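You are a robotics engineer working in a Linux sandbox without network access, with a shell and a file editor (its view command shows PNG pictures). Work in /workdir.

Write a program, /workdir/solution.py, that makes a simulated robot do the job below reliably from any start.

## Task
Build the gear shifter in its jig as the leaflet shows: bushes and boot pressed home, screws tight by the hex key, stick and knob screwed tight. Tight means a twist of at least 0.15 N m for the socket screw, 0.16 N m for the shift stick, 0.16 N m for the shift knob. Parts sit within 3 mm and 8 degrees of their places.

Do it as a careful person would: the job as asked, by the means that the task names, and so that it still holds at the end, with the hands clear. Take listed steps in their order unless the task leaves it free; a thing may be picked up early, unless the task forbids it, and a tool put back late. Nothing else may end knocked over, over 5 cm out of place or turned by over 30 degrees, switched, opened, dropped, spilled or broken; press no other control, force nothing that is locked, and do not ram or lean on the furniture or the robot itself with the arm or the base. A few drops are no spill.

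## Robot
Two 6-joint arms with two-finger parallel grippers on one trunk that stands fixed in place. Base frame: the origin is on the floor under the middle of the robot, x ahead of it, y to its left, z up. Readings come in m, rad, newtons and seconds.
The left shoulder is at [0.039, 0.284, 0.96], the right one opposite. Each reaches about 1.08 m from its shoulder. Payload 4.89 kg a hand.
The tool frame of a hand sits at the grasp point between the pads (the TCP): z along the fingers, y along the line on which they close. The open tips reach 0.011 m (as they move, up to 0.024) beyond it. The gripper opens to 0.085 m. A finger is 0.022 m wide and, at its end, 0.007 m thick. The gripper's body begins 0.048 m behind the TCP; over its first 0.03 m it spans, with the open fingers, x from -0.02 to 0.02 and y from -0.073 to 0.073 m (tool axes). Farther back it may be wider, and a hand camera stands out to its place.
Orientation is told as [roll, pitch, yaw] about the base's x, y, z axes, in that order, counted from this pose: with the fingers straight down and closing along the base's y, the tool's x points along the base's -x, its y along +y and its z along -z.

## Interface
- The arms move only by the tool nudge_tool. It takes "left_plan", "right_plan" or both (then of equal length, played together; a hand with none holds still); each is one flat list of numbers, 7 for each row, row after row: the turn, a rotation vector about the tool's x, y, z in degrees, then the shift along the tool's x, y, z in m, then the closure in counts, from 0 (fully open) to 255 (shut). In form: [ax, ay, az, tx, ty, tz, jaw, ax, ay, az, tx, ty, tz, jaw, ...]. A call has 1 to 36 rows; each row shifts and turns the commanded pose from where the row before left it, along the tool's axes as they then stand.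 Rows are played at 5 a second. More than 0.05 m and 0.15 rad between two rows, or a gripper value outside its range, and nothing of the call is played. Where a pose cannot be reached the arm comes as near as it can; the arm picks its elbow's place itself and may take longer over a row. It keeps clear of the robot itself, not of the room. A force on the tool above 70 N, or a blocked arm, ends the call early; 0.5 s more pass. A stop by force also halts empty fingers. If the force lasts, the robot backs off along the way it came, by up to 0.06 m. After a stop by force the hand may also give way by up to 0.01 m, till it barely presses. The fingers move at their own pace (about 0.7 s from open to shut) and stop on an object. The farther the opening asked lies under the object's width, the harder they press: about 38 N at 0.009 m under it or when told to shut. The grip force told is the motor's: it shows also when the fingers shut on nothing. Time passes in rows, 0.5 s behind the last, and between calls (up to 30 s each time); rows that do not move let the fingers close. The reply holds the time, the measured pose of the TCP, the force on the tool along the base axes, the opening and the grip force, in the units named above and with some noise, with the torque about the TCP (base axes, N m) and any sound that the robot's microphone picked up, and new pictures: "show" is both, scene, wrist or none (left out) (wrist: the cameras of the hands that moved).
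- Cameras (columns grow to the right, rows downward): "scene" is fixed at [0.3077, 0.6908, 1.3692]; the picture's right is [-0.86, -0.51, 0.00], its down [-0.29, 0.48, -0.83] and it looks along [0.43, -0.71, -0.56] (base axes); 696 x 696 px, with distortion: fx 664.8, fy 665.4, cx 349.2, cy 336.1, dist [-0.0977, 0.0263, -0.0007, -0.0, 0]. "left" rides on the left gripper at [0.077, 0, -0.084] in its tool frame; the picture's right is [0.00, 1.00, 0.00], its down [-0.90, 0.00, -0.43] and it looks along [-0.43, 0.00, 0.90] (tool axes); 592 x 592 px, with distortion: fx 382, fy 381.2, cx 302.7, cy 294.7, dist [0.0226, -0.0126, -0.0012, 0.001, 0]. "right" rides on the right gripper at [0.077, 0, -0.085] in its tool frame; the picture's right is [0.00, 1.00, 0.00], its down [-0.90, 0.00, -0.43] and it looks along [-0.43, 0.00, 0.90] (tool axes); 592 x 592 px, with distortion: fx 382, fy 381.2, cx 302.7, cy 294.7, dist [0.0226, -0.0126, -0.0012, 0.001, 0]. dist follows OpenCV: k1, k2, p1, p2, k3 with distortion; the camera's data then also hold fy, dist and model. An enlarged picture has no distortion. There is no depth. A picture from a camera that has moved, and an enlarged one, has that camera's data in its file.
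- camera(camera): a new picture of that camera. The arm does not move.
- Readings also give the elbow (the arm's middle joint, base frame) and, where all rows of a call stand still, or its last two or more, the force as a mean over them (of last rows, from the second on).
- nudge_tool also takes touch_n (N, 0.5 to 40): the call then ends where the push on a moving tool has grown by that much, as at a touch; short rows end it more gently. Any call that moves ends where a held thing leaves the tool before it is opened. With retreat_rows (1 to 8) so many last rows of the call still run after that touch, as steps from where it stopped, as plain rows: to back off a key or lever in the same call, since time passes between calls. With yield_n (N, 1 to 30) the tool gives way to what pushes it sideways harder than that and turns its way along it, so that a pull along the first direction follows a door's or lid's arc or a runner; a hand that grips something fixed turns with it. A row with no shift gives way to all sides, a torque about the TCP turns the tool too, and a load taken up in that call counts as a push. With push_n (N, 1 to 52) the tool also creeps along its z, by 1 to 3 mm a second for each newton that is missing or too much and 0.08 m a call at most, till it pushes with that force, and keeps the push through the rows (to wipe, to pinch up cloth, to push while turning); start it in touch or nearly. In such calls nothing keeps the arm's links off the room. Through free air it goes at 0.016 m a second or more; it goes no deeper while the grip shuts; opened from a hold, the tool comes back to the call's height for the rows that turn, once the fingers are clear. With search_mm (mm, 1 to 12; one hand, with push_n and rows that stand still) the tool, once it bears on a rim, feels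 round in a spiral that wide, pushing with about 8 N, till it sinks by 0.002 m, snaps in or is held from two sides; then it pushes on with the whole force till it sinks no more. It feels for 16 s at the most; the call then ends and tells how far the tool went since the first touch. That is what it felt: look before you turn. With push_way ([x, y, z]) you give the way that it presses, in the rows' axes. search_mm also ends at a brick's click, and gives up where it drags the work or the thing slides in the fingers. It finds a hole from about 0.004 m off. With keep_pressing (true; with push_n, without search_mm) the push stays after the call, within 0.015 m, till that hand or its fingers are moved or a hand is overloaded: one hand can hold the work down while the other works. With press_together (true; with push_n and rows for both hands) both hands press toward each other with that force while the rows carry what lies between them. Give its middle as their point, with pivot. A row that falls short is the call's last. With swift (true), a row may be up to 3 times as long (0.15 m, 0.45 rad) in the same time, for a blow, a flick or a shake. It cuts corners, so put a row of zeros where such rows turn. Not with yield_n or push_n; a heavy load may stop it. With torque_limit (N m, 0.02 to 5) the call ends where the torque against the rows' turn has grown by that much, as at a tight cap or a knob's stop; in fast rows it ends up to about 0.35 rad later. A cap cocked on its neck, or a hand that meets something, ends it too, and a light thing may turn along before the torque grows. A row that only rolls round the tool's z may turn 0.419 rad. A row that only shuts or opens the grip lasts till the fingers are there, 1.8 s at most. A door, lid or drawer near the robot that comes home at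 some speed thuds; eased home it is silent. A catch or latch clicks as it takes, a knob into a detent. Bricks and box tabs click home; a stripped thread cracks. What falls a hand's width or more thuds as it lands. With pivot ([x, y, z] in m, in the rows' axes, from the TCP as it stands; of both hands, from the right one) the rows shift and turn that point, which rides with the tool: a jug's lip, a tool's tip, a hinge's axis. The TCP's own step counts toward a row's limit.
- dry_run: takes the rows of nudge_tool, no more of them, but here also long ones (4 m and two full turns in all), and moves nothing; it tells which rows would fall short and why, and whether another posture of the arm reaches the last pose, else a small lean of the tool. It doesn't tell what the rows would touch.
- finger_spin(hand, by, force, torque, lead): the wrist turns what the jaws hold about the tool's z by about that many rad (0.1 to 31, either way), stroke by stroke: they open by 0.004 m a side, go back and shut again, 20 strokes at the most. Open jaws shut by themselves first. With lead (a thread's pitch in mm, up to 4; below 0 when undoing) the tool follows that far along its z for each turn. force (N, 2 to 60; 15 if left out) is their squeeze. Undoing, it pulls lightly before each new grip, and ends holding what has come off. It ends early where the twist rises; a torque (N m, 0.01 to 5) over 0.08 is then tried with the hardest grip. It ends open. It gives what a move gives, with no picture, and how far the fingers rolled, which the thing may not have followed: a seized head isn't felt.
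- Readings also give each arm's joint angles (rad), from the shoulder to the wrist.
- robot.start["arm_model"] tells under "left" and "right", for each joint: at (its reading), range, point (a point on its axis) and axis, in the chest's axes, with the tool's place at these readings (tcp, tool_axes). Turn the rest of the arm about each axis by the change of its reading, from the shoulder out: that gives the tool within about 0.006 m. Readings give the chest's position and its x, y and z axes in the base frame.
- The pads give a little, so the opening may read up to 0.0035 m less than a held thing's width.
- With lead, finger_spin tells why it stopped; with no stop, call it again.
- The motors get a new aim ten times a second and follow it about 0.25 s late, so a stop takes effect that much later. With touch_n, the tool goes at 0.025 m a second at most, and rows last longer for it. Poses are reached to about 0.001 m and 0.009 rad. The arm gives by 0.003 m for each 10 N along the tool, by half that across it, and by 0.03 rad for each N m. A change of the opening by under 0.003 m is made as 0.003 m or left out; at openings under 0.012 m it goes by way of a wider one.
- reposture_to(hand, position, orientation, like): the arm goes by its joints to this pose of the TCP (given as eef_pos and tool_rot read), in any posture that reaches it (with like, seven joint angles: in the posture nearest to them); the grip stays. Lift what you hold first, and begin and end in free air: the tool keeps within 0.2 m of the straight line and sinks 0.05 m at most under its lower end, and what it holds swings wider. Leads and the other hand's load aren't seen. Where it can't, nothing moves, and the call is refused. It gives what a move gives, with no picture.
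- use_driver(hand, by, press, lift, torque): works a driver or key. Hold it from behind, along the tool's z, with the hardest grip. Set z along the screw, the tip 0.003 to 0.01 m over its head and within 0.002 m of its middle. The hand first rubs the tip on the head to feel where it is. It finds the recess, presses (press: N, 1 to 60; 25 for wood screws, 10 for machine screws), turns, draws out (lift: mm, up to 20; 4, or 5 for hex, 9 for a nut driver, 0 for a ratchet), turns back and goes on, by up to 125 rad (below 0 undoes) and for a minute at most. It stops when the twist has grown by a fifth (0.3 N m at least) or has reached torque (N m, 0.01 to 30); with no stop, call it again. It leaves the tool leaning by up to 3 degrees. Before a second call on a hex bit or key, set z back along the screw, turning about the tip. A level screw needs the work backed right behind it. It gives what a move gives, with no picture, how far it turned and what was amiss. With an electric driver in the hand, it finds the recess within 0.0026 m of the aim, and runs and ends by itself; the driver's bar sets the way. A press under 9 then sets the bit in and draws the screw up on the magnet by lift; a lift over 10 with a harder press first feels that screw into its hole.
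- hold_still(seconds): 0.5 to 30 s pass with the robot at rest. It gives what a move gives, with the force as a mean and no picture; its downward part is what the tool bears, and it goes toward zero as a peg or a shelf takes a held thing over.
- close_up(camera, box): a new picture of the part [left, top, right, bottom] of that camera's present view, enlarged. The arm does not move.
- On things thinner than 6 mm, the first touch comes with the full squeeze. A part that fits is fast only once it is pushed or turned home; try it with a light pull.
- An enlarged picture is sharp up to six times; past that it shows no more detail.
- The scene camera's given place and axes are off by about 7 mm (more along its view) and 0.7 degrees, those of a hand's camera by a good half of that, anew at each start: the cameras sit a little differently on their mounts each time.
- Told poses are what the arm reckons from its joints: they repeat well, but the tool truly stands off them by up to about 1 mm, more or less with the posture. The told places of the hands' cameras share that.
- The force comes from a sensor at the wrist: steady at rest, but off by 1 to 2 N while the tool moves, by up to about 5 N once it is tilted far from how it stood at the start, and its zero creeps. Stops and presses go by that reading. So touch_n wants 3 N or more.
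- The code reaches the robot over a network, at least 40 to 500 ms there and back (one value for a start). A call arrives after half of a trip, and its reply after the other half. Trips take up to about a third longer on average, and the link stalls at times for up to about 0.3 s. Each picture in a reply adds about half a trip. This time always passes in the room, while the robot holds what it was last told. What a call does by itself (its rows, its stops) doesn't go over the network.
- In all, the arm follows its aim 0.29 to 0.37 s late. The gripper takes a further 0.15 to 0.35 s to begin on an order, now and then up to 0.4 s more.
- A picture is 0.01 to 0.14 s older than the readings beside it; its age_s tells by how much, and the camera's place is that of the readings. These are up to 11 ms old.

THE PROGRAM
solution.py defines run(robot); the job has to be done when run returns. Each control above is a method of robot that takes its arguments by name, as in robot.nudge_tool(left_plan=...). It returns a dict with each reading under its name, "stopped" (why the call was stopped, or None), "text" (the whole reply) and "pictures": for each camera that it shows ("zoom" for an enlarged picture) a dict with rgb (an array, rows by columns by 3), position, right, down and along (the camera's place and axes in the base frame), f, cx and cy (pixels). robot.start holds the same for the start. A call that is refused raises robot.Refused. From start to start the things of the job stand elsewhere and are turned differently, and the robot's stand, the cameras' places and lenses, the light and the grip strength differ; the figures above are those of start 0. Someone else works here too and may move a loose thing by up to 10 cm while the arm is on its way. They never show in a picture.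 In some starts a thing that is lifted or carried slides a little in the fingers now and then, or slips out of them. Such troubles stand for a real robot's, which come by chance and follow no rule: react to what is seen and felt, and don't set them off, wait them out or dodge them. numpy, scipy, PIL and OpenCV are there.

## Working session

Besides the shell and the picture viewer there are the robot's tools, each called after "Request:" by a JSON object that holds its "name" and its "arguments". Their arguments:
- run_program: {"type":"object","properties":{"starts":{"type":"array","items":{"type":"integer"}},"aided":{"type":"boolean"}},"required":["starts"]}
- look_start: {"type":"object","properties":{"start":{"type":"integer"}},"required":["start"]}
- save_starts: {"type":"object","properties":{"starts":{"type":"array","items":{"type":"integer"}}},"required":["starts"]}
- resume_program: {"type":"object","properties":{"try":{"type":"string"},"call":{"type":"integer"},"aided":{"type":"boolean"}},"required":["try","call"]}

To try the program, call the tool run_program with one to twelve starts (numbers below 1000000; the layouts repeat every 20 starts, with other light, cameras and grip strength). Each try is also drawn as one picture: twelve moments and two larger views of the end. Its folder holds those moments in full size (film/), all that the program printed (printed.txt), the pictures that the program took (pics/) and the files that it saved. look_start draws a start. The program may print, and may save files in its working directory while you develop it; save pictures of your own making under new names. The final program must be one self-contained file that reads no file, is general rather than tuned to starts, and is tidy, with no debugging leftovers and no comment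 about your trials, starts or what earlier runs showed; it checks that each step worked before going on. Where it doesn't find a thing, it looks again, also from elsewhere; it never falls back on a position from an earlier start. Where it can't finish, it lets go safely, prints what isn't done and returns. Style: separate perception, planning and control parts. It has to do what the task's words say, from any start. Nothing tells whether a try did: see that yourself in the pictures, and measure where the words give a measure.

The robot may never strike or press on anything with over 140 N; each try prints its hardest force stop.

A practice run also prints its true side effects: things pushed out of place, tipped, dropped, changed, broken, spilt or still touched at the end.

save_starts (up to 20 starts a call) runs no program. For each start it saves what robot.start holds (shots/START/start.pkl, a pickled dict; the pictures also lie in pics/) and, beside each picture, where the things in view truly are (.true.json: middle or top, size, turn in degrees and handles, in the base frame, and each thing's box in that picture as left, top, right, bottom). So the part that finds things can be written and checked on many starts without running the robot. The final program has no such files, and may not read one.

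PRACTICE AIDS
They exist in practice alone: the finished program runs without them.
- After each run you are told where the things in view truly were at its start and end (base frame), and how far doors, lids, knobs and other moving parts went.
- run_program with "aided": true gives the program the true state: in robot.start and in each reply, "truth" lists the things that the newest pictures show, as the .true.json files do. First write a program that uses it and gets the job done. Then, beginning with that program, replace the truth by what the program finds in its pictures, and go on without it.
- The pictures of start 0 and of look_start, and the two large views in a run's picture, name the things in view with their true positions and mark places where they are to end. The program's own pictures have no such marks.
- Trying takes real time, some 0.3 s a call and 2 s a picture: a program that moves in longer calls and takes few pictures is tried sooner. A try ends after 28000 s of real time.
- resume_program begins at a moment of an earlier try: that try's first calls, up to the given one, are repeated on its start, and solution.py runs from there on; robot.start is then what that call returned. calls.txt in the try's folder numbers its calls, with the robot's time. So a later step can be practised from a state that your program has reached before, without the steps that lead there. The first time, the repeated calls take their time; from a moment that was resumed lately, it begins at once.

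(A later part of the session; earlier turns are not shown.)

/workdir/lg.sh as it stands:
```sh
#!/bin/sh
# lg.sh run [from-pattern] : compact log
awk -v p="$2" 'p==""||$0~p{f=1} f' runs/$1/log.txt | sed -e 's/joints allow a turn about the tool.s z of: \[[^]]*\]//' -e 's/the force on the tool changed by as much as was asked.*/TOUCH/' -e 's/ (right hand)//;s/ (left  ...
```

```bash
cd /workdir && W=200 ./lg.sh 021_start7 | sed -e "s/'torque_limit': 0.15, way//" | head -150
```

```text
['stopped', 'text', 'time_s', 'left_eef_pos', 'left_tool_rot', 'left_contact_force', 'left_wrist_torque', 'left_opening', 'left_grip_force', 'left_joint angles', 'left_elbow', 'right_eef_pos', 'right_
 #263 t697.3 L 3r j64 -> [421.4 461.2 1079.9] [0.2 0.1 -0.1] F[0.5 -0.4 -0.4] T[0.05 0.08 0. ] o63.6 g0 
time_s: 697.3
left_eef_pos: [0.4214, 0.4612, 1.0799]
left_tool_rot: [0.004, 0.002, -0.002]
left_contact_force: [0.5, -0.4, -0.4]
left_mean force: [0.52, -0.28, -0.53]
left_wrist_torque: [0.05, 0.08, 0.0]
left_opening: 0.0636
left_grip_force: 0.1
left_joint angles: [-0.489, -0.365, 0.0, 2.026, 1.66, 1.574, -0.49]
left_elbow: [-0.0709, 0.3431, 1.357]
right_eef_pos: [0.8459, 0.0899, 0.877]
right_tool_rot: [0.004, -0.188, 0.529]
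right_contact_force: [-0.1, 0.1, -0.8]
right_mean force: [-0.07, 0.02, -0.7]
right_wrist_torque: [0.01, -0.02, -0.02]
right_opening: 0.0208
right_grip_force: 0.1
right_joint angles: [0.426, 1.175, 0.0, 0.466, 1.827, 1.548, -0.101]
right_elbow: [0.414, -0.252, 1.1239]
left 
chest position: [-0.0001, -0.0001, 0.9602]
chest axes: [[1.0, 0.0, 0.0], [0.0, 1.0, 0.0], [0.0, 0.0, 1.0]]
 #264 t698.9 R 3r j193 -> [845.9 89.9 877. ] [0.2 -10.8 30.3] F[-0.2 0. -0.7] T[0.02 -0.04 -0.02] o20.8 g0 
time_s: 698.9
left_eef_pos: [0.4214, 0.4612, 1.0799]
left_tool_rot: [0.004, 0.002, -0.002]
left_contact_force: [0.3, -0.4, -0.5]
left_mean force: [0.52, -0.27, -0.53]
left_wrist_torque: [0.04, 0.06, 0.0]
left_opening: 0.0636
left_grip_force: 0.0
left_joint angles: [-0.489, -0.365, 0.0, 2.026, 1.66, 1.574, -0.49]
left_elbow: [-0.0709, 0.3431, 1.357]
right_eef_pos: [0.8459, 0.0899, 0.877]
right_tool_rot: [0.004, -0.188, 0.529]
right_contact_force: [-0.2, 0.0, -0.7]
right_mean force: [-0.09, 0.03, -0.74]
right_wrist_torque: [0.02, -0.04, -0.02]
right_opening: 0.0208
right_grip_force: 0.1
right_joint angles: [0.426, 1.175, 0.0, 0.466, 1.827, 1.548, -0.101]
right_elbow: [0.414, -0.252, 1.1239]
right 
chest position: [-0.0001, -0.0001, 0.9602]
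chest axes: [[1.0, 0.0, 0.0], [0.0, 1.0, 0.0], [0.0, 0.0, 1.0]]
 > plan_twirl left c8.6 gap3.5 150 [-0. -6. 50.]
 #265 t706.3 R 26r j193 -> [419.9 -460. 1078. ] [0.4 0. 0. ] F[0. 1.1 -0.1] T[-0.12 0.01 -0.01] o20.8 g0 
 #266 t712.5 L 25r j195 -> [847.9 25.7 907.8] [-0.2 -6.1 50.4] F[0.5 -0.1 0.3] T[0. 0.08 0.02] o19.6 g0 
 #267 close_up left
 fit jig 0.60 (829.6 59.9 782.7 | -0.1 0.0 90.6) moved [-1.92 1.15 0.69]
 #268 t715.2 L 4r j195 -> [845.2 26.4 878.5] [-0.2 -6.1 50.4] F[0.3 0. -0.3] T[-0.02 0.04 -0.01] o19.6 g0 
 #269 t717.8 L 8r j195 {'touch_n': 8} -> [845.2 26.3 853.7] [-0.2 -6.1 50.4] F[0.2 -0.7 -0.2] T[0.09 0.05 0. ] o19.6 g0 
 #270 t719.7 L 2r j252 -> [845.4 26. 853.8] [-0.4 -6.1 50.4] F[1.6 -1.7 0.3] T[-0.01 0.04 -0.01] o12.7 g32 
 #271 t724.7 L 20r j252 {'push_n': 3.130781629610166, } -> [847.7 30.5 853.3] [-0.4 -6.1 -99.7] F[4. -1. 2.1] T[-0.08 0.04 0.02] o12.7 g31 
 > wind turned 150 twist 0.01 zero [0.48 -0.45 -0.55 0.06 0.08 -0. ]
 #272 t727.0 L 2r j195 -> [847.7 30.5 853.3] [-0.4 -6.1 -99.8] F[0.5 0.4 -0.4] T[-0.05 0.1 -0.02] o19.6 g0 
 > run_down screw turned 150 left 4.9
 #273 t732.3 L 21r j195 -> [845.6 26.6 853.3] [-0.4 -6.1 50.4] F[0.7 0.2 -0.5] T[-0.03 0.11 0.02] o19.9 g0 
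 #274 t734.3 L 2r j252 -> [845.7 26.5 853.1] [-0.4 -6.1 50.3] F[0.9 -0.9 -0.3] T[0. 0.06 0.02] o11.5 g32 
 #275 t739.4 L 20r j252 {'push_n': 3.130799585342272, } -> [847.2 29.5 852.6] [-0.6 -5.8 -99.9] F[3.3 2.4 1.7] T[-0.09 0.01 0.01] o11.5 g32 
 > wind turned 150 twist 0.01 zero [0.48 -0.45 -0.54 0.06 0.08 -0. ]
 #276 t741.0 L 2r j195 -> [846.4 29. 850.9] [-0.6 -5.8 -99.9] F[0.5 0.7 -0.4] T[-0.09 0.07 0.01] o20.4 g0 
 > run_down screw turned 150 left 4.4
 #277 t746.2 L 21r j195 -> [846.3 27.2 852.1] [-0.1 -6.1 50.2] F[1.3 -0.1 0.1] T[-0.01 0.21 0.02] o20.8 g0 
 #278 t748.1 L 2r j252 -> [846.1 27.2 852.2] [0. -6.1 50.1] F[0.4 0. 0.2] T[0.04 0.18 0. ] o13.2 g32 
 #279 t753.1 L 20r j252 {'push_n': 3.128198439075846, } -> [847.1 28.4 851.8] [-0.3 -5.8 -100.1] F[0.8 2.7 2. ] T[0.05 0.2 0. ] o13.2 g32 
 > wind turned 150 twist 0.00 zero [0.48 -0.45 -0.53 0.06 0.08 -0. ]
 #280 t754.9 L 2r j195 -> [847. 28.2 850.5] [-0.3 -6. -100.2] F[0.3 -0.2 -0.1] T[0.01 0.05 0.01] o19.9 g0 
 > run_down screw turned 150 left 3.8
 #281 t760.2 L 21r j195 -> [845. 26.3 852.5] [-0.2 -6. 50.2] F[0.2 0. -0.6] T[-0.01 0.05 0. ] o19.9 g0 
 #282 t762.0 L 2r j252 -> [845.1 26.1 852.4] [-0.2 -6. 50.2] F[0.7 -0.9 -0.3] T[-0.02 0.05 -0.01] o11.5 g32 
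 #283 t767.0 L 20r j252 {'push_n': 3.125838856193734, } -> [847.1 29.8 851.6] [-0.4 -5.9 -99.9] F[-3.1 1. 2.3] T[-0.07 0.09 -0.01] o11.5 g32 
 > wind turned 150 twist 0.00 zero [0.48 -0.45 -0.54 0.06 0.08 -0. ]
 #284 t769.1 L 2r j195 -> [847.1 29.8 851.6] [-0.4 -5.9 -99.9] F[0.2 0.6 -0.5] T[-0.11 0.05 -0.02] o20.4 g0 
 > run_down screw turned 150 left 3.3
 #285 t774.3 L 21r j195 -> [846.8 26.1 851.5] [-0.2 -6.1 50.5] F[0.9 -0.2 0. ] T[0. 0.12 0. ] o20.4 g0 
 #286 t776.4 L 2r j252 -> [846. 26.4 851.2] [-0.1 -6.1 50.4] F[-1.4 1.2 0.1] T[0.07 0.17 -0.01] o13.2 g32 
 #287 t781.4 L 20r j252 {'push_n': 3.132196260397173, } -> [847.5 29. 850.6] [-0.2 -6.1 -99.7] F[0. 0.1 2.5] T[-0.03 0.07 -0.01] o13.2 g31 
 > wind turned 150 twist 0.00 zero [0.48 -0.45 -0.54 0.06 0.08 -0. ]
 #288 t783.0 L 2r j195 -> [847.2 29.1 849.6] [-0.2 -6.1 -99.8] F[0.3 0.4 0. ] T[-0.07 0.06 0. ] o19.9 g0 
 > run_down screw turned 150 left 2.8
 #289 t788.2 L 21r j195 -> [846.3 26.8 851. ] [-0.1 -6.1 50. ] F[0.4 -0.5 -0.2] T[0.06 0.05 -0.01] o19.9 g0 
 #290 t790.1 L 2r j252 -> [846.4 26.8 851. ] [-0.1 -6.1 50.4] F[1.2 -1. -0.2] T[0.07 0.1 0.03] o11.5 g31 
 #291 t795.1 L 20r j252 {'push_n': 3.132196260397173, } -> [847.5 28.9 850.5] [-0.4 -6. -99.6] F[-3.2 1.1 2.2] T[-0.04 0.1 -0.01] o11.5 g31 
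 > wind turned 150 twist 0.00 zero [0.48 -0.45 -0.54 0.06 0.08 -0. ]
 #292 t797.4 L 2r j195 -> [847.4 28.9 850.6] [-0.3 -6. -99.6] F[0.4 0.3 -0.3] T[-0.07 0.06 -0.01] o20.4 g0 
 > run_down screw turned 150 left 2.3
 #293 t802.6 L 21r j195 -> [846.7 27.1 850.1] [-0.2 -6.2 50.1] F[0.2 0.3 -0.1] T[-0.04 0.04 0. ] o20.4 g0 
 #294 t804.4 L 2r j252 -> [846.7 27. 850.1] [-0.2 -6.1 50. ] F[0.2 0.1 -0.5] T[0.02 0.09 0. ] o13.2 g32 
 #295 t809.5 L 20r j252 {'push_n': 3.1328180797332643, } -> [847.5 28.1 849.8] [-0.3 -6. -100.2] F[-0.3 0.4 2.4] T[-0.09 0.08 0.01] o13.2 g32 
 > wind turned 150 twist 0.01 zero [0.48 -0.45 -0.54 0.06 0.08 -0. ]
 #296 t811.1 L 2r j195 -> [847.5 28.2 848.8] [-0.3 -6. -100.2] F[0.8 0.3 -0.3] T[-0.05 0.13 -0.02] o19.9 g0 
 > run_down screw turned 150 left 1.8
 #297 t816.4 L 21r j195 -> [846.7 26.8 849.8] [-0.3 -6. 50.2] F[0.2 0. -0.3] T[-0.02 0.05 0.02] o19.9 g0 
 #298 t818.2 L 2r j252 -> [846.7 26.8 849.8] [-0.3 -6. 50.1] F[0.7 0.4 -0.4] T[-0.03 0.1 0.03] o11.5 g32 
 #299 t823.3 L 20r j252 {'push_n': 3.1266614892808717, } -> [847.2 28. 849.2] [-0.4 -5.8 -99.9] F[3. -0.4 1.6] T[0. -0.08 0.03] o11.5 g32 
 > wind turned 150 twist 0.02 zero [0.48 -0.45 -0.53 0.06 0.08 -0. ]
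 #300 t825.1 L 2r j195 -> [846.5 28.1 848.2] [-0.4 -5.8 -99.9] F[0.2 0.6 0. ] T[-0.09 0.04 0. ] o20.4 g0 
 > run_down screw turned 150 left 1.2
 #301 t830.1 L 20r j195 -> [845.9 26.8 849.6] [-0.4 -6. 50.1] F[0.5 -0.1 -0.3] T[0. 0.08 0.02] o20.8 g0 
 #302 t832.0 L 2r j252 -> [845.9 26.6 849.4] [-0.5 -6. 50.1] F[0.7 -0.9 -0.2] T[-0.02 0.07 0. ] o13.2 g32 
 #303 t837.0 L 20r j252 {'push_n': 3.1281844306297644, } -> [847.3 28.6 848.9] [-0.7 -6.1 -100.1] F[0.5 -3.4 3. ] T[-0.05 0.05 -0.01] o13.2 g32 
 > wind turned 150 twist 0.00 zero [0.48 -0.46 -0.56 0.06 0.08 -0. ]
 #304 t839.3 L 2r j195 -> [847.3 28.6 848.9] [-0.7 -6.2 -100.3] F[0.4 0.3 -0.1] T[-0.06 0.08 -0.02] o19.9 g0 
 > run_down screw turned 150 left 0.7
 #305 t841.3 L 5r j195 -> [847.6 28.8 873.3] [-0.7 -6.2 -100.3] F[1.1 0.8 -0.8] T[-0.14 0.19 -0.04] o19.9 g0 
 #306 close_up left
 fit jig 0.53 (829.0 59.9 782.2 | 0.0 -0.1 90.6) moved [-0.61 0.03 -0.46]
 > fit_height screw 0.0 score 0.75
== saved s17 {'what': 'x'} at call 306 t 841 cpu 3 rss 133 clock 15:15
 > plan_twirl left c7.4 gap3.5 150 [-0. 12. 41.]
 #307 t849.7 L 25r j195 -> [812.4 92.4 911.8] [0.2 11.9 40.7] F[0.7 0. 0.2] T[-0.02 0.11 -0.02] o19.9 g0 
 #308 close_up left
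 fit jig 0.68 (829.3 59.9 782.2 | -0.1 0.0 89.8) moved [0.33 -0.08 -0.04]
 #309 t852.4 L 4r j195 -> [812.2 92.5 881.7] [-0.2 12.3 39.9] F[0.5 0.8 0.5] T[-0.11 0.07 0.01] o19.9 g0 
 #310 t855.0 L 8r j195 {'touch_n': 8} -> [811.8 92.6 856.3] [-0.2 12.3 39.9] F[0.6 0.8 -0.2] T[-0.14 0.1 0. ] o19.9 g0 
 #311 t856.9 L 2r j252 -> [812.1 91.9 856.8] [-0.4 12.3 39.9] F[2.4 -1.6 0.4] T[-0.15 0.09 -0.04] o11.5 g32 
 #312 t861.9 L 20r j252 {'push_n': 3.1068464907276176, } -> [812.8 92.6 856.2] [-0.7 12.7 -110.3] F[4.7 1.1 3.2] T[0.02 0.04 0.02] o11.5 g32 
 > wind turned 150 twist 0.00 zero [0.5 -0.04 0.5 -0.01 0.08 0.03]
 #313 t864.2 L 2r j195 -> [812.8 92.6 856.1] [-0.7 12.7 -110.5] F[0.6 -0.3 0.1] T[0.02 0.08 0.01] o20.4 g0 
 > run_down screw turned 150 left 4.9
 #314 t869.4 L 21r j195 -> [812.2 91.7 855.6] [0. 12.3 39.7] F[0.1 0.8 -0.1] T[-0.16 0.05 0. ] o20.4 g0 
 #315 t871.3 L 2r j252 -> [812. 91.8 855.5] [-0.1 12.3 39.6] F[-0.2 1. -0.1] T[-0.12 0.07 -0.01] o13.2 g32 
 #316 t876.4 L 20r j252 {'push_n': 3.108547896943273, } -> [812.8 92.5 855. ] [-0.4 12.4 -110.3] F[1.7 1.8 2.5] T[0.05 -0.07 0.02] o13.2 g32 
 > wind turned 150 twist 0.00 zero [0.5 -0.04 0.49 -0.01 0.08 0.03]
 #317 t878.2 L 2r j195 -> [811.8 91.8 854.2] [-0.3 11.9 -110.3] F[0.4 0.1 0.5] T[-0.04 0.1 0.01] o19.9 g0 
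 > run_down screw turned 150 left 4.4
 #318 t883.3 L 20r j195 -> [811.6 91.4 855.6] [0. 12.2 39.8] F[0.4 0.7 0. ] T[-0.09 0.08 -0.02] o19.9 g0 
 #319 t885.1 L 2r j252 -> [811.7 91.4 855.6] [0. 12.2 39.7] F[0.4 0.7 -0.1] T[-0.1 0.08 0. ] o11.5 g32 
 #320 t890.2 L 20r j252 {'push_n': 3.110548011105727, } -> [812.9 93. 855.1] [0.1 12.3 -110.2] F[0.8 1.9 3.5] T[0.16 0.09 0.02] o11.5 g32 
 > wind turned 150 twist 0.00 zero [0.5 -0.04 0.49 -0.01 0.08 0.03]
 #321 t892.4 L 2r j195 -> [812.9 93. 855.2] [0.1 12.3 -110.3] F[0.4 -0.7 -0.2] T[0.1 0.07 0.01] o20.4 g0 
 > run_down screw turned 150 left 3.8
 #322 t897.5 L 20r j195 -> [812.7 91.1 854.9] [-0.1 12.2 40. ] F[0.6 0.4 -0.3] T[-0.06 0.12 0. ] o20.4 g0 
 #323 t899.5 L 2r j252 -> [812.4 91.8 854.8] [0. 12.2 40. ] F[-1.4 2.2 -0.2] T[0.01 0.06 0. ] o13.2 g32 
 #324 t904.5 L 20r j252 {'push_n': 3.110236101341116, } -> [812.6 92.3 854.2] [0.1 12.4 -109.8] F[1.2 1.2 2.1] T[0.19 0.12 0.05] o13.2 g32 
 > wind turned 150 twist 0.01 zero [0.5 -0.04 0.5 -0.01 0.08 0.03]
 #325 t906.4 L 2r j195 -> [812.6 91.5 853.1] [-0.2 12.1 -110. ] F[1.1 -0.7 0. ] T[0.06 0.13 0.02] o19.9 g0 
 > run_down screw turned 150 left 3.3
 #326 t911.5 L 20r j195 -> [812.1 91.4 854.1] [-0.3 12.2 39.6] F[0.6 0.6 -0.3] T[-0.09 0.13 0. ] o19.9 g0 
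 #327 t913.3 L 2r j252 -> [812. 91.6 854.1] [-0.3 12.2 39.6] F[0.3 1.5 -0.3] T[-0.14 0.15 -0.01] o11.5 g31 
 #328 t918.3 L 20r j252 {'push_n': 3.109188516523068, } -> [813.2 92.8 853.3] [-0.3 12.2 -110.2] F[1.4 3.3 2.3] T[0.19 0.06 0.01] o11.2 g32 
 > wind turned 150 twist 0.00 zero [0.5 -0.04 0.49 -0.01 0.08 0.03]
 #329 t920.5 L 2r j195 -> [813.2 92.8 853.3] [-0.3 12.2 -110.2] F[0.6 -0.5 -0.1] T[0.05 0.11 0. ] o20.4 g0 
 > run_down screw turned 150 left 2.8
 #330 t925.6 L 20r j195 -> [811.6 90.3 853.4] [-0.2 12.4 39.8] F[0.7 1. -0.5] T[-0.14 0.12 -0.01] o20.4 g0 
 #331 t927.4 L 2r j252 -> [811.4 90.7 853.4] [-0.1 12.4 39.7] F[-0.7 2.8 -0.2] T[-0.09 0.21 -0.01] o13.2 g32 
 #332 t932.4 L 20r j252 {'push_n': 3.1070204772954093, } -> [813.8 93.7 852.8] [-0.3 12.4 -110.1] F[1.3 1.4 3.8] T[0.14 0.09 0. ] o13.2 g32 
```

```bash
cd /workdir && W=170 ./lg.sh 021_start7 "#345" | sed -e "s/'torque_limit': 0.15, way//" -e "s/{'push_n': \([0-9]\.[0-9]\)[0-9]*, }/P\1/" -e "s/{'touch_n': \([0-9.]\{1,3\}\)[0-9]*}/T\1/" -e "s/stopped in row/stop/" -e 's/ j237//' -e 's/ o18[.0-9]* g[0-9]*//'
```

```text
 #345 t977.9 L 2r j195 -> [813.1 92.7 851.7] [-0.1 12.6 -110.2] F[0.7 -0.9 0.2] T[0.08 0.12 0.01] o20.4 g0 
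 > run_down screw turned 150 left 0.7
 #346 t979.9 L 5r j195 -> [812.2 91.4 875.3] [-0.1 12.6 -110.2] F[0.5 -0.7 -0.3] T[0.07 0.1 0.01] o20.4 g0 
 #347 close_up left
 fit jig 0.65 (829.1 59.8 782.0 | 0.0 0.1 89.6) moved [-0.29 -0.14 -0.15]
 > fit_height screw 0.0 score 0.74
== saved s18 {'what': 'x'} at call 347 t 980 cpu 6 rss 134 clock 15:22
 plan key right 6.2 w18 gap12.0 [0. -24. 75.]
 #348 t986.7 L 23r j195 -> [420.9 459.9 1079.7] [-0.2 0. -0.2] F[0.8 -0.4 -0.2] T[0.07 0.12 -0.01] o20.4 g0 
 #349 t991.6 R 19r j0 -> [824.5 -304.8 937.5] [0.3 -23.7 74.6] F[1.2 1. 0.2] T[-0.12 0.14 0.04] o85.2 g0 
 #350 close_up right
 fit holder 0.73 (778.8 -245.4 773.3 | -0.1 -0.1 -105.2) moved [0.12 -0.16 0.39]
 fit key 0.73 (824.1 -307.5 743.0 | 0.0 -1.1 -105.3) moved [-0.13 -0.46 -0.31]
 plan key right 6.2 w18 gap12.0 [-0. -23. 75.]
 #351 t994.9 R 4r j130 -> [824.6 -305.5 915.3] [0.2 -22.8 74.7] F[0.5 1. 0.2] T[-0.1 0.03 -0.01] o42.0 g0 
 #352 t997.7 R 9r j130 T8 -> [824.3 -305.3 877.9] [0.2 -22.8 74.6] F[0.9 0.8 0. ] T[-0.06 0.08 0.04] o42.0 g0 
 #353 t999.7 R 2r -> [824.2 -305.3 877.9] [-0.3 -22.9 74.9] F[0.7 0.9 0.3] T[-0.1 0.08 0.01] 
 #354 t1002.0 R 6r -> [824.3 -305.2 913. ] [-0.3 -22.9 74.9] F[0.7 0.5 -0.9] T[-0.02 0.06 0. ] 
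 #355 t1007.6 R 22r -> [845.7 27.7 990.8] [0.1 -23.9 90.2] F[0. 1.1 -0.3] T[-0.11 -0.03 0. ] 
 #356 close_up right
 fit key 0.56 (845.0 29.4 855.4 | -0.2 0.5 -89.7) moved [-0.07 0.25 0. ]
 fit key 0.78 (845.0 31.7 855.4 | -0.2 1.6 -89.7) moved [-0.07 0.38 0.01]
 fit key 0.78 (845.0 31.7 855.4 | -0.2 1.6 -89.7) moved [-0.1 0.42 0.01]
 fit screw 0.57 (846.7 25.8 777.4 | -0.1 -0.1 -80.8) moved [-0.11 -0.07 -0. ]
 #357 t1010.2 R 4r -> [851.2 26.1 978.3] [-0.1 -22.4 90.3] F[0.4 0.8 -0.6] T[-0.06 0.02 0.02] 
 #358 t1012.9 R 8r T3.5 -> [852.1 26.2 967.8] [-0.1 -22.4 90.3] F[0.7 0.5 -1.2] T[0.02 0.05 0.03] 
 #359 t1014.3 R 2r -> [851.4 25.3 968.1] [-0.1 -22.4 90.3] F[0.3 1. -0.6] T[-0.1 0. 0. ] 
 #360 t1016.8 R 7r T3.5 -> [851.2 25.5 963.5] [-0.1 -22.5 90.3] F[0.1 0.8 2.5] T[-0.02 -0.01 0. ] 
 > dip_key gauge depth 2.4 lean -22.6 tips at 108.6
 #361 t1019.0 R 6r -> [846.9 25.9 989.5] [-0.1 -22.4 89.8] F[1. 1.3 -0.7] T[-0.13 0.11 0.05] 
 #362 close_up right
 fit key 0.81 (846.8 25.1 856.7 | 0.0 -0.5 -90.2) moved [0.01 -0.13 0. ]
 fit key 0.81 (846.8 25.1 856.7 | 0.0 -0.5 -90.2) moved [0.01 -0.13 0. ]
 fit key 0.81 (846.8 25.1 856.7 | 0.0 -0.5 -90.2) moved [0.04 -0.19 0. ]
 fit screw 0.54 (846.8 26.2 777.4 | -0.1 -0.1 -80.8) moved [-0.08 -0.17 -0. ]
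 #363 t1021.7 R 4r -> [847. 26. 976.2] [-0.2 -22.9 89.8] F[0.8 0.9 -0.6] T[-0.06 0.08 0.04] 
 #364 t1024.6 R 9r T3.5 -> [846.7 26.3 965.1] [-0.2 -22.9 89.8] F[0.8 1.1 -0.1] T[-0.12 0.09 0.04] 
 #365 t1026.8 R 9r T3.5 -> [846.6 26.1 961.9] [-0.2 -22.9 89.8] F[1. 0.7 0.7] T[-0.04 0.13 0.06] stop 7: TOUCH
 > dip_key set depth 1.3 lean -22.9 tips at 106.3
 #366 t1031.6 R 17r P3.4 -> [845.1 28.7 958.2] [-0.2 -23. -32.6] F[-0.8 0. -0.1] T[-0.07 -0.14 0.04] s
 #367 t1033.4 R 4r -> [845.4 28.7 958.2] [-0.2 -22.9 -36.4] F[-0.6 -0.4 -1.4] T[-0.02 -0.07 0.08] 
 #368 t1035.2 R 4r -> [845.6 28.8 958.2] [-0.2 -22.9 -40.3] F[-1.1 -0.8 -1.4] T[-0.03 -0.07 0.12] 
 > wind turned 130 twist 0.20 zero [-2.46 -0.89 -2.88 0.19 -0.35 -0.11]
 #369 t1036.8 R 3r -> [845.5 28.7 958.2] [-0.2 -22.8 -38.2] F[-0.3 0.3 -1.3] T[-0.04 -0.08 -0.02] 
 #370 t1038.5 R 3r -> [845.5 28.6 958.2] [-0.2 -22.9 -36.8] F[-0.3 0. -0.9] T[-0.02 -0.05 -0.01] 
 #371 t1040.1 R 3r -> [845.4 28.5 958.2] [-0.2 -22.9 -35.3] F[-0.2 0.1 -1.8] T[-0.03 -0.06 -0.01] 
 #372 t1041.7 R 3r -> [845.4 28.5 958.2] [-0.1 -22.9 -33.6] F[-0.1 -0.2 -1.1] T[0. -0.1 -0.01] 
 #373 t1044.0 R 6r {'touch_n': np.float64(6.830387862899338)} -> [845.4 28.2 963.5] [-0.2 -22.9 -33.6] F[-0.7 -0.3 -2.1] T[0. -0.13 0. ] 
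 > run_down screw turned 130 left 0.3
 #374 t1049.5 R 22r -> [846.6 25.9 988.8] [-0.1 -22.8 90. ] F[0.4 1. -0.9] T[-0.07 0.02 0.01] 
 #375 close_up right
 fit key 0.84 (846.6 25.8 856.1 | 0.0 -0.3 -89.9) moved [-0.01 -0. 0. ]
 fit key 0.84 (846.6 25.8 856.1 | 0.0 -0.3 -89.9) moved [-0.01 -0. 0. ]
 fit key 0.84 (846.6 25.8 856.1 | 0.0 -0.3 -89.9) moved [0.02 0.03 -0. ]
 fit screw 0.59 (846.6 26.1 776.9 | -0.1 -0.1 -80.8) moved [-0.05 -0.15 -0. ]
 #376 t1052.2 R 4r -> [846.5 25.9 975.7] [-0.1 -23.2 90. ] F[0.4 1.1 -0.6] T[-0.1 0.03 0.04] 
 #377 t1055.0 R 9r T3.5 -> [846.5 25.4 964.3] [-0.1 -23.3 90. ] F[0.4 1.2 -0.4] T[-0.12 0.02 0.01] 
 #378 t1057.7 R 9r T3.5 -> [846.3 25.3 958.5] [-0.1 -23.3 90. ] F[0.9 1. 1.3] T[-0.06 0.01 0.01] stop 9: TOUCH
 > dip_key set depth 4.2 lean -23.3 tips at 106.3
 #379 t1059.4 R 17r P3.2 -> [846. 25.4 958.5] [0. -23.2 74.2] F[0.9 1.1 0.3] T[0.04 0.06 0.02] stopped
 #380 t1061.2 R 4r -> [845.5 25.3 958.5] [-0.2 -23.4 70.9] F[0.1 0.7 0.4] T[-0.06 -0.02 -0.03] 
 #381 t1063.1 R 4r -> [845.5 25.4 958.5] [-0.1 -23.3 67.2] F[1.7 1.1 0.3] T[-0.05 0.08 0.17] 
 #382 t1065.0 R 4r -> [845.6 25.2 958.5] [-0.1 -23.3 63. ] F[1.9 0.8 -0.7] T[-0.06 0.1 0.3 ] 
 #383 t1066.8 R 4r -> [845.5 25.3 958.5] [-0.1 -23.3 58.8] F[1.6 0.9 0.1] T[-0.07 0.03 0.22] 
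 #384 t1068.7 R 4r -> [845.4 25.4 958.4] [0. -23.3 55. ] F[1.7 1.2 0.2] T[-0.08 0. 0.26] 
 #385 t1070.5 R 4r -> [845.8 25.5 958.4] [0.1 -23.2 51. ] F[0.6 0.2 0.1] T[0.04 0.2 0.41] 
 > wind turned 39 twist 0.35 zero [-0.19 0.63 -1.96 -0.01 -0.06 -0.02]
 #386 t1072.1 R 3r -> [845.5 25.4 958.4] [-0.1 -23.4 53.7] F[-1.1 0.3 0.1] T[0.1 0.13 0. ] 
 #387 t1074.3 R 6r {'touch_n': np.float64(6.99471439802667)} -> [845.4 25.6 964. ] [-0.1 -23.3 54.1] F[0.1 1.1 -0.9] T[-0.08 0. -0.05] 
 > run_down screw turned 39 left 0.1
== saved s19 {'what': 'x'} at call 387 t 1074 cpu 8 rss 137 clock 15:26
 #388 t1078.1 R 13r -> [812. 90.5 988.7] [-0.3 -23.1 90.1] F[0.8 0.7 -0.8] T[-0.03 0.08 0.04] 
 #389 close_up right
 fit key 0.78 (812.6 90.8 855.7 | 0.2 -0.1 -89.7) moved [-0.01 -0.04 0. ]
 fit key 0.78 (812.6 90.8 855.7 | 0.2 -0.1 -89.7) moved [-0.01 -0.04 0. ]
 fit key 0.78 (812.6 90.8 855.7 | 0.2 -0.1 -89.7) moved [-0.01 0.03 0. ]
 fit screw 0.57 (813.7 90.1 777.3 | 0.1 0.1 -160.5) moved [-0.17 0.09 -0. ]
 #390 t1080.8 R 4r -> [818. 89. 976.] [-0.3 -23.1 90.1] F[0.5 0.4 -0.9] T[-0.01 0.04 0.03] 
 #391 t1083.6 R 9r T3.5 -> [818.1 89.3 965.4] [-0.3 -23.1 90.1] F[0.4 1.3 -0.9] T[-0.11 0.03 0.02] 
 #392 t1085.1 R 2r -> [818.4 90.4 965.2] [-0.3 -23.1 90.1] F[0.6 0.8 -0.7] T[-0.04 0.06 0.02] 
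 #393 t1086.5 R 2r -> [817.1 89.6 964.9] [-0.3 -23.1 90.1] F[0.5 0.7 -0.2] T[-0.06 0.03 -0.01] 
 #394 t1087.9 R 2r -> [817.1 89.6 964.9] [-0.3 -23.1 90.1] F[0.6 0.8 -0.5] T[-0.06 0.05 0.01] 
 #395 t1089.9 R 6r T3.5 -> [817. 89.6 963.4] [-0.3 -23.1 90.2] F[0.2 0.8 0.8] T[-0.07 -0.01 0. ] stop 5: TOUCH
 > dip_key gauge depth -0.1 lean -23.1 tips at 106.6
 #396 t1092.2 R 6r -> [813.6 90.1 989.8] [0.3 -23.2 89.4] F[0.5 1.3 -0.5] T[-0.12 0.05 0. ] 
 #397 close_up right
 fit key 0.75 (812.8 90.7 856.5 | -0.3 0.1 -90.3) moved [-0. -0.03 0. ]
 fit key 0.75 (812.8 90.7 856.5 | -0.3 0.1 -90.3) moved [-0. -0.03 0. ]
 fit key 0.75 (812.8 90.7 856.5 | -0.3 0.1 -90.3) moved [0.03 0.04 0. ]
 fit screw 0.54 (813.4 90.1 777.3 | 0.1 0.1 -160.5) moved [-0. -0.08 -0. ]
 #398 t1094.8 R 4r -> [813.7 90.4 976.7] [0.3 -23.2 89.4] F[0.7 0.9 -0.4] T[-0.08 0.07 0.03] 
 #399 t1097.6 R 9r T3.5 -> [813.6 89.5 966.3] [0.3 -23.2 89.4] F[0.6 0.9 -0.9] T[-0.06 0.05 0.04] 
 #400 t1100.1 R 9r T3.5 -> [813.9 89.9 962.1] [0.2 -23.3 89.4] F[1.7 0.7 0.6] T[0.04 0.07 0.06] stop 8: TOUCH
 > dip_key set depth 1.4 lean -23.3 tips at 106.7
 #401 t1104.5 R 17r P3.3 -> [811.1 91.1 959.5] [0.4 -23.3 -20.5] F[-0.1 -0.1 -1.3] T[-0.01 -0.11 -0.03]
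 #402 t1106.4 R 4r -> [811.6 91.4 959.6] [0.2 -23.1 -24.4] F[-0.8 -0.2 -3.9] T[0.05 0.02 0.07] 
 #403 t1108.2 R 4r -> [812. 91.7 959.6] [0.2 -23. -28.4] F[-0.6 -0.1 -4.8] T[-0.04 -0.13 0.06] 
 #404 t1110.1 R 4r -> [811.9 91.8 959.6] [0.2 -23. -32.4] F[-0.4 1. -2.1] T[0.15 -0.11 0.07] 
 #405 t1112.0 R 4r -> [812. 92. 959.6] [0.2 -23. -36.4] F[-0.9 -0.6 -1.9] T[-0.01 -0.09 0.14] 
 #406 t1113.8 R 4r -> [812.1 91.9 959.6] [0.3 -22.9 -40.4] F[-0.5 0.9 -1.8] T[0.02 -0.08 0.12] 
 > wind turned 130 twist 0.24 zero [-2.26 -1.1 -3.04 0.23 -0.32 -0.11]
 #407 t1115.4 R 3r -> [812.1 92.1 959.5] [0.2 -23. -38.2] F[-0.6 0.7 -1.5] T[0.18 -0.13 0.02] 
 #408 t1117.0 R 3r -> [812.1 91.7 959.7] [0.3 -22.9 -36.7] F[-0.7 0.1 -2.2] T[0.04 -0.13 0.01] 
 #409 t1118.6 R 3r -> [812.3 91.6 960.1] [0.2 -22.9 -35. ] F[-0.7 0.8 -1.7] T[0.06 -0.1 -0.02] 
 #410 t1120.3 R 3r -> [812.3 91.6 959.7] [0.2 -22.9 -33.5] F[-0.4 -0.7 -2.1] T[0.04 -0.1 0.02] 
 #411 t1122.5 R 6r {'touch_n': np.float64(5.987685623200058)} -> [812.7 91.6 965.1] [0.2 -22.9 -33.5] F[-0.6 0.1 -1.9] T[-0.05 -0.11 -0.03] 
 > run_down screw turned 130 left 0.3
 #412 t1128.0 R 22r -> [813.5 89.2 989.1] [-0.3 -23. 89.8] F[0.2 0.5 -0.7] T[-0.01 0.02 -0.02] 
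 #413 close_up right
 fit key 0.80 (813.7 89.1 855.7 | 0.2 -0.2 -90.1) moved [-0.01 -0.08 0. ]
 fit key 0.80 (813.7 89.1 855.7 | 0.2 -0.2 -90.1) moved [-0.01 -0.08 0. ]
 fit key 0.80 (813.7 89.1 855.7 | 0.2 -0.2 -90.1) moved [0.05 -0.12 0. ]
 fit screw 0.59 (813.4 90.0 776.8 | 0.1 0.1 -160.5) moved [-0.05 -0.1 -0. ]
 #414 t1130.7 R 4r -> [813.4 89.6 976. ] [-0.3 -23. 89.8] F[0.5 1.1 -0.6] T[-0.07 0.04 0.01] 
 #415 t1133.5 R 9r T3.5 -> [813.6 89.9 965. ] [-0.3 -23. 89.8] F[0.5 1. -1. ] T[-0.07 0.04 0.01] 
 #416 t1134.9 R 2r -> [812.7 89.9 965.2] [-0.3 -23. 89.8] F[0.7 1.2 -0.7] T[-0.09 0.07 0.03] 
 #417 t1136.4 R 2r -> [812.7 89.8 965.1] [-0.3 -23. 89.8] F[0.7 1. -0.7] T[-0.08 0.08 0.03] 
 #418 t1137.8 R 2r -> [813.8 90.8 964.8] [-0.3 -23. 89.8] F[0.5 1.2 -0.7] T[-0.11 0.04 0.02] 
 #419 t1140.7 R 9r T3.5 -> [813.3 90.5 958.5] [-0.1 -23. 89.7] F[-0.1 0.9 0.2] T[-0.01 0.14 0.01] stop 9: TOUCH
 > dip_key set depth 4.7 lean -23.0 tips at 106.7
 #420 t1142.3 R 17r P3.3 -> [813.8 89.7 958.5] [0.2 -23.4 75.2] F[0.4 0.6 -0.4] T[0.06 -0.02 0. ] stop
 #421 t1144.2 R 4r -> [813.5 90. 958.5] [0.1 -23.3 71.7] F[0.7 0.7 -0.3] T[-0.03 0.04 0.01] 
 #422 t1146.1 R 4r -> [812.9 90.2 958.4] [-0.1 -23.2 67.9] F[0.4 0.1 0.1] T[-0.02 0.01 0.21] 
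 #423 t1147.9 R 4r -> [812.7 90.3 958.4] [0. -23.2 63.9] F[0.9 1.1 -0.1] T[-0.03 0.04 0.24] 
 #424 t1149.7 R 4r -> [813. 90.3 958.4] [0.1 -23.1 60.2] F[-1.6 0.4 -0.6] T[-0.03 0.09 0.33] 
 > wind turned 29 twist 0.33 zero [-0.31 0.46 -1.5 0.01 -0.06 -0.05]
 #425 t1151.4 R 3r -> [812.8 90.1 958.4] [0. -23.2 62.9] F[-0.6 0.4 0.3] T[0.03 0.16 -0.01] 
 #426 t1153.7 R 6r {'touch_n': np.float64(6.728385899005323)} -> [812.9 90.2 963.7] [0. -23.2 62.9] F[0.8 0.4 -1.3] T[0.02 0.07 0. ] 
 > run_down screw turned 29 left 0.2
== saved s20 {'what': 'x'} at call 426 t 1154 cpu 9 rss 137 clock 15:31
 #427 t1159.8 R 25r -> [825.8 -305.1 933. ] [-0.3 -23.2 74.9] F[0.4 0.5 -1.1] T[-0.01 0.01 0. ] 
 #428 close_up right
 fit key 0.81 (826.8 -304.9 799.9 | 0.3 -0.0 -105.1) moved [0.02 -0.03 0. ]
 fit key 0.81 (826.8 -304.9 799.9 | 0.3 -0.0 -105.1) moved [0.02 -0.03 0. ]
 fit key 0.81 (826.8 -304.9 799.9 | 0.3 -0.0 -105.1) moved [0.01 0.05 0. ]
 fit bore 0.47 (824.8 -304.9 743.3 | -0.1 -0.1 -105.2) moved [0.12 0.15 0. ]
 #429 t1162.5 R 4r -> [829.6 -307.5 919.7] [-0.3 -23.3 74.9] F[0.3 0.8 -0.8] T[-0.07 0.03 -0.01] 
 #430 t1165.3 R 9r T3.5 -> [830. -307.2 909. ] [-0.3 -23.2 74.9] F[0.4 0.6 -0.9] T[-0.02 0.03 -0.02] 
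 #431 t1166.7 R 2r -> [828.9 -306.9 908.6] [-0.3 -23.2 74.9] F[0.2 0.3 -0.6] T[0. -0.01 -0.02] 
 #432 t1168.2 R 2r -> [828.4 -305.8 908.8] [-0.3 -23.2 74.9] F[0.9 1.2 -0.9] T[-0.11 0.08 0. ] 
 #433 t1169.6 R 2r -> [828.4 -305.8 908.7] [-0.3 -23.2 74.9] F[0.8 1.1 -1. ] T[-0.08 0.07 -0.02] 
 #434 t1171.5 R 7r T3.5 -> [828.4 -305.9 908.1] [-0.3 -23.3 74.9] F[0.6 1.5 0.1] T[-0.13 0.03 -0.03] stop 5: TOUCH
 > dip_key gauge depth -1.7 lean -23.4 tips at 106.6
 #435 t1173.8 R 6r -> [824.8 -305.4 934.2] [0.2 -23.2 74.6] F[0.9 1.1 -1.4] T[-0.07 0.09 0. ] 
 #436 close_up right
 fit key 0.79 (825.2 -304.1 799.1 | -0.1 0.3 -105.2) moved [0.03 0.08 0. ]
 fit key 0.79 (825.2 -304.1 799.1 | -0.1 0.3 -105.2) moved [0.03 0.08 0. ]
 fit key 0.79 (825.2 -304.1 799.1 | -0.1 0.3 -105.2) moved [0.01 0.02 0. ]
 fit bore 0.42 (824.9 -304.8 743.3 | -0.1 -0.1 -105.2) moved [0.05 0.11 -0. ]
 #437 t1176.4 R 4r -> [825.1 -305.1 921.4] [0.1 -22.7 74.7] F[0.4 0.4 -0.7] T[-0.01 0.02 0. ] 
 #438 t1179.2 R 9r T3.5 -> [823.9 -305.6 910.7] [0.1 -22.7 74.7] F[0.2 1.5 -0.6] T[-0.16 0. -0.02] 
 #439 t1180.7 R 2r -> [825.1 -304.7 910.5] [0.1 -22.7 74.7] F[0. 0.4 -0.9] T[0.01 -0.04 -0.01] 
 #440 t1183.5 R 9r T3.5 -> [824.8 -305.1 902. ] [0.2 -22.8 74.7] F[0.3 1.1 -0.9] T[0.07 0.04 0. ] 
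 > dip_key set depth 6.4 lean -22.8 tips at 108.3
 #441 t1187.6 R 15r T8 -> [824.7 -304.7 878.2] [0.1 -22.7 74.7] F[-0.7 1. 6.4] T[-0.08 0.14 -0.01] 
 #442 t1189.8 R 2r j177 -> [824.7 -304.7 878.2] [0.1 -22.7 74.7] F[0.2 1.1 0.2] T[-0.1 0.01 0. ] o26.8 g0 
 #443 t1192.3 R 7r j177 -> [824.8 -304.7 920.4] [0.1 -22.7 74.7] F[0.2 0.8 -0.5] T[-0.03 0. -0.01] o26.8 g0 
== saved s21 {'what': 'x'} at call 443 t 1192 cpu 10 rss 137 clock 15:32
 #444 t1196.8 R 17r j177 -> [419.7 -459.2 1080.7] [0.2 0. -0.1] F[-0.1 0.3 -0.5] T[-0.02 0. -0.02] o26.8 g0 
```

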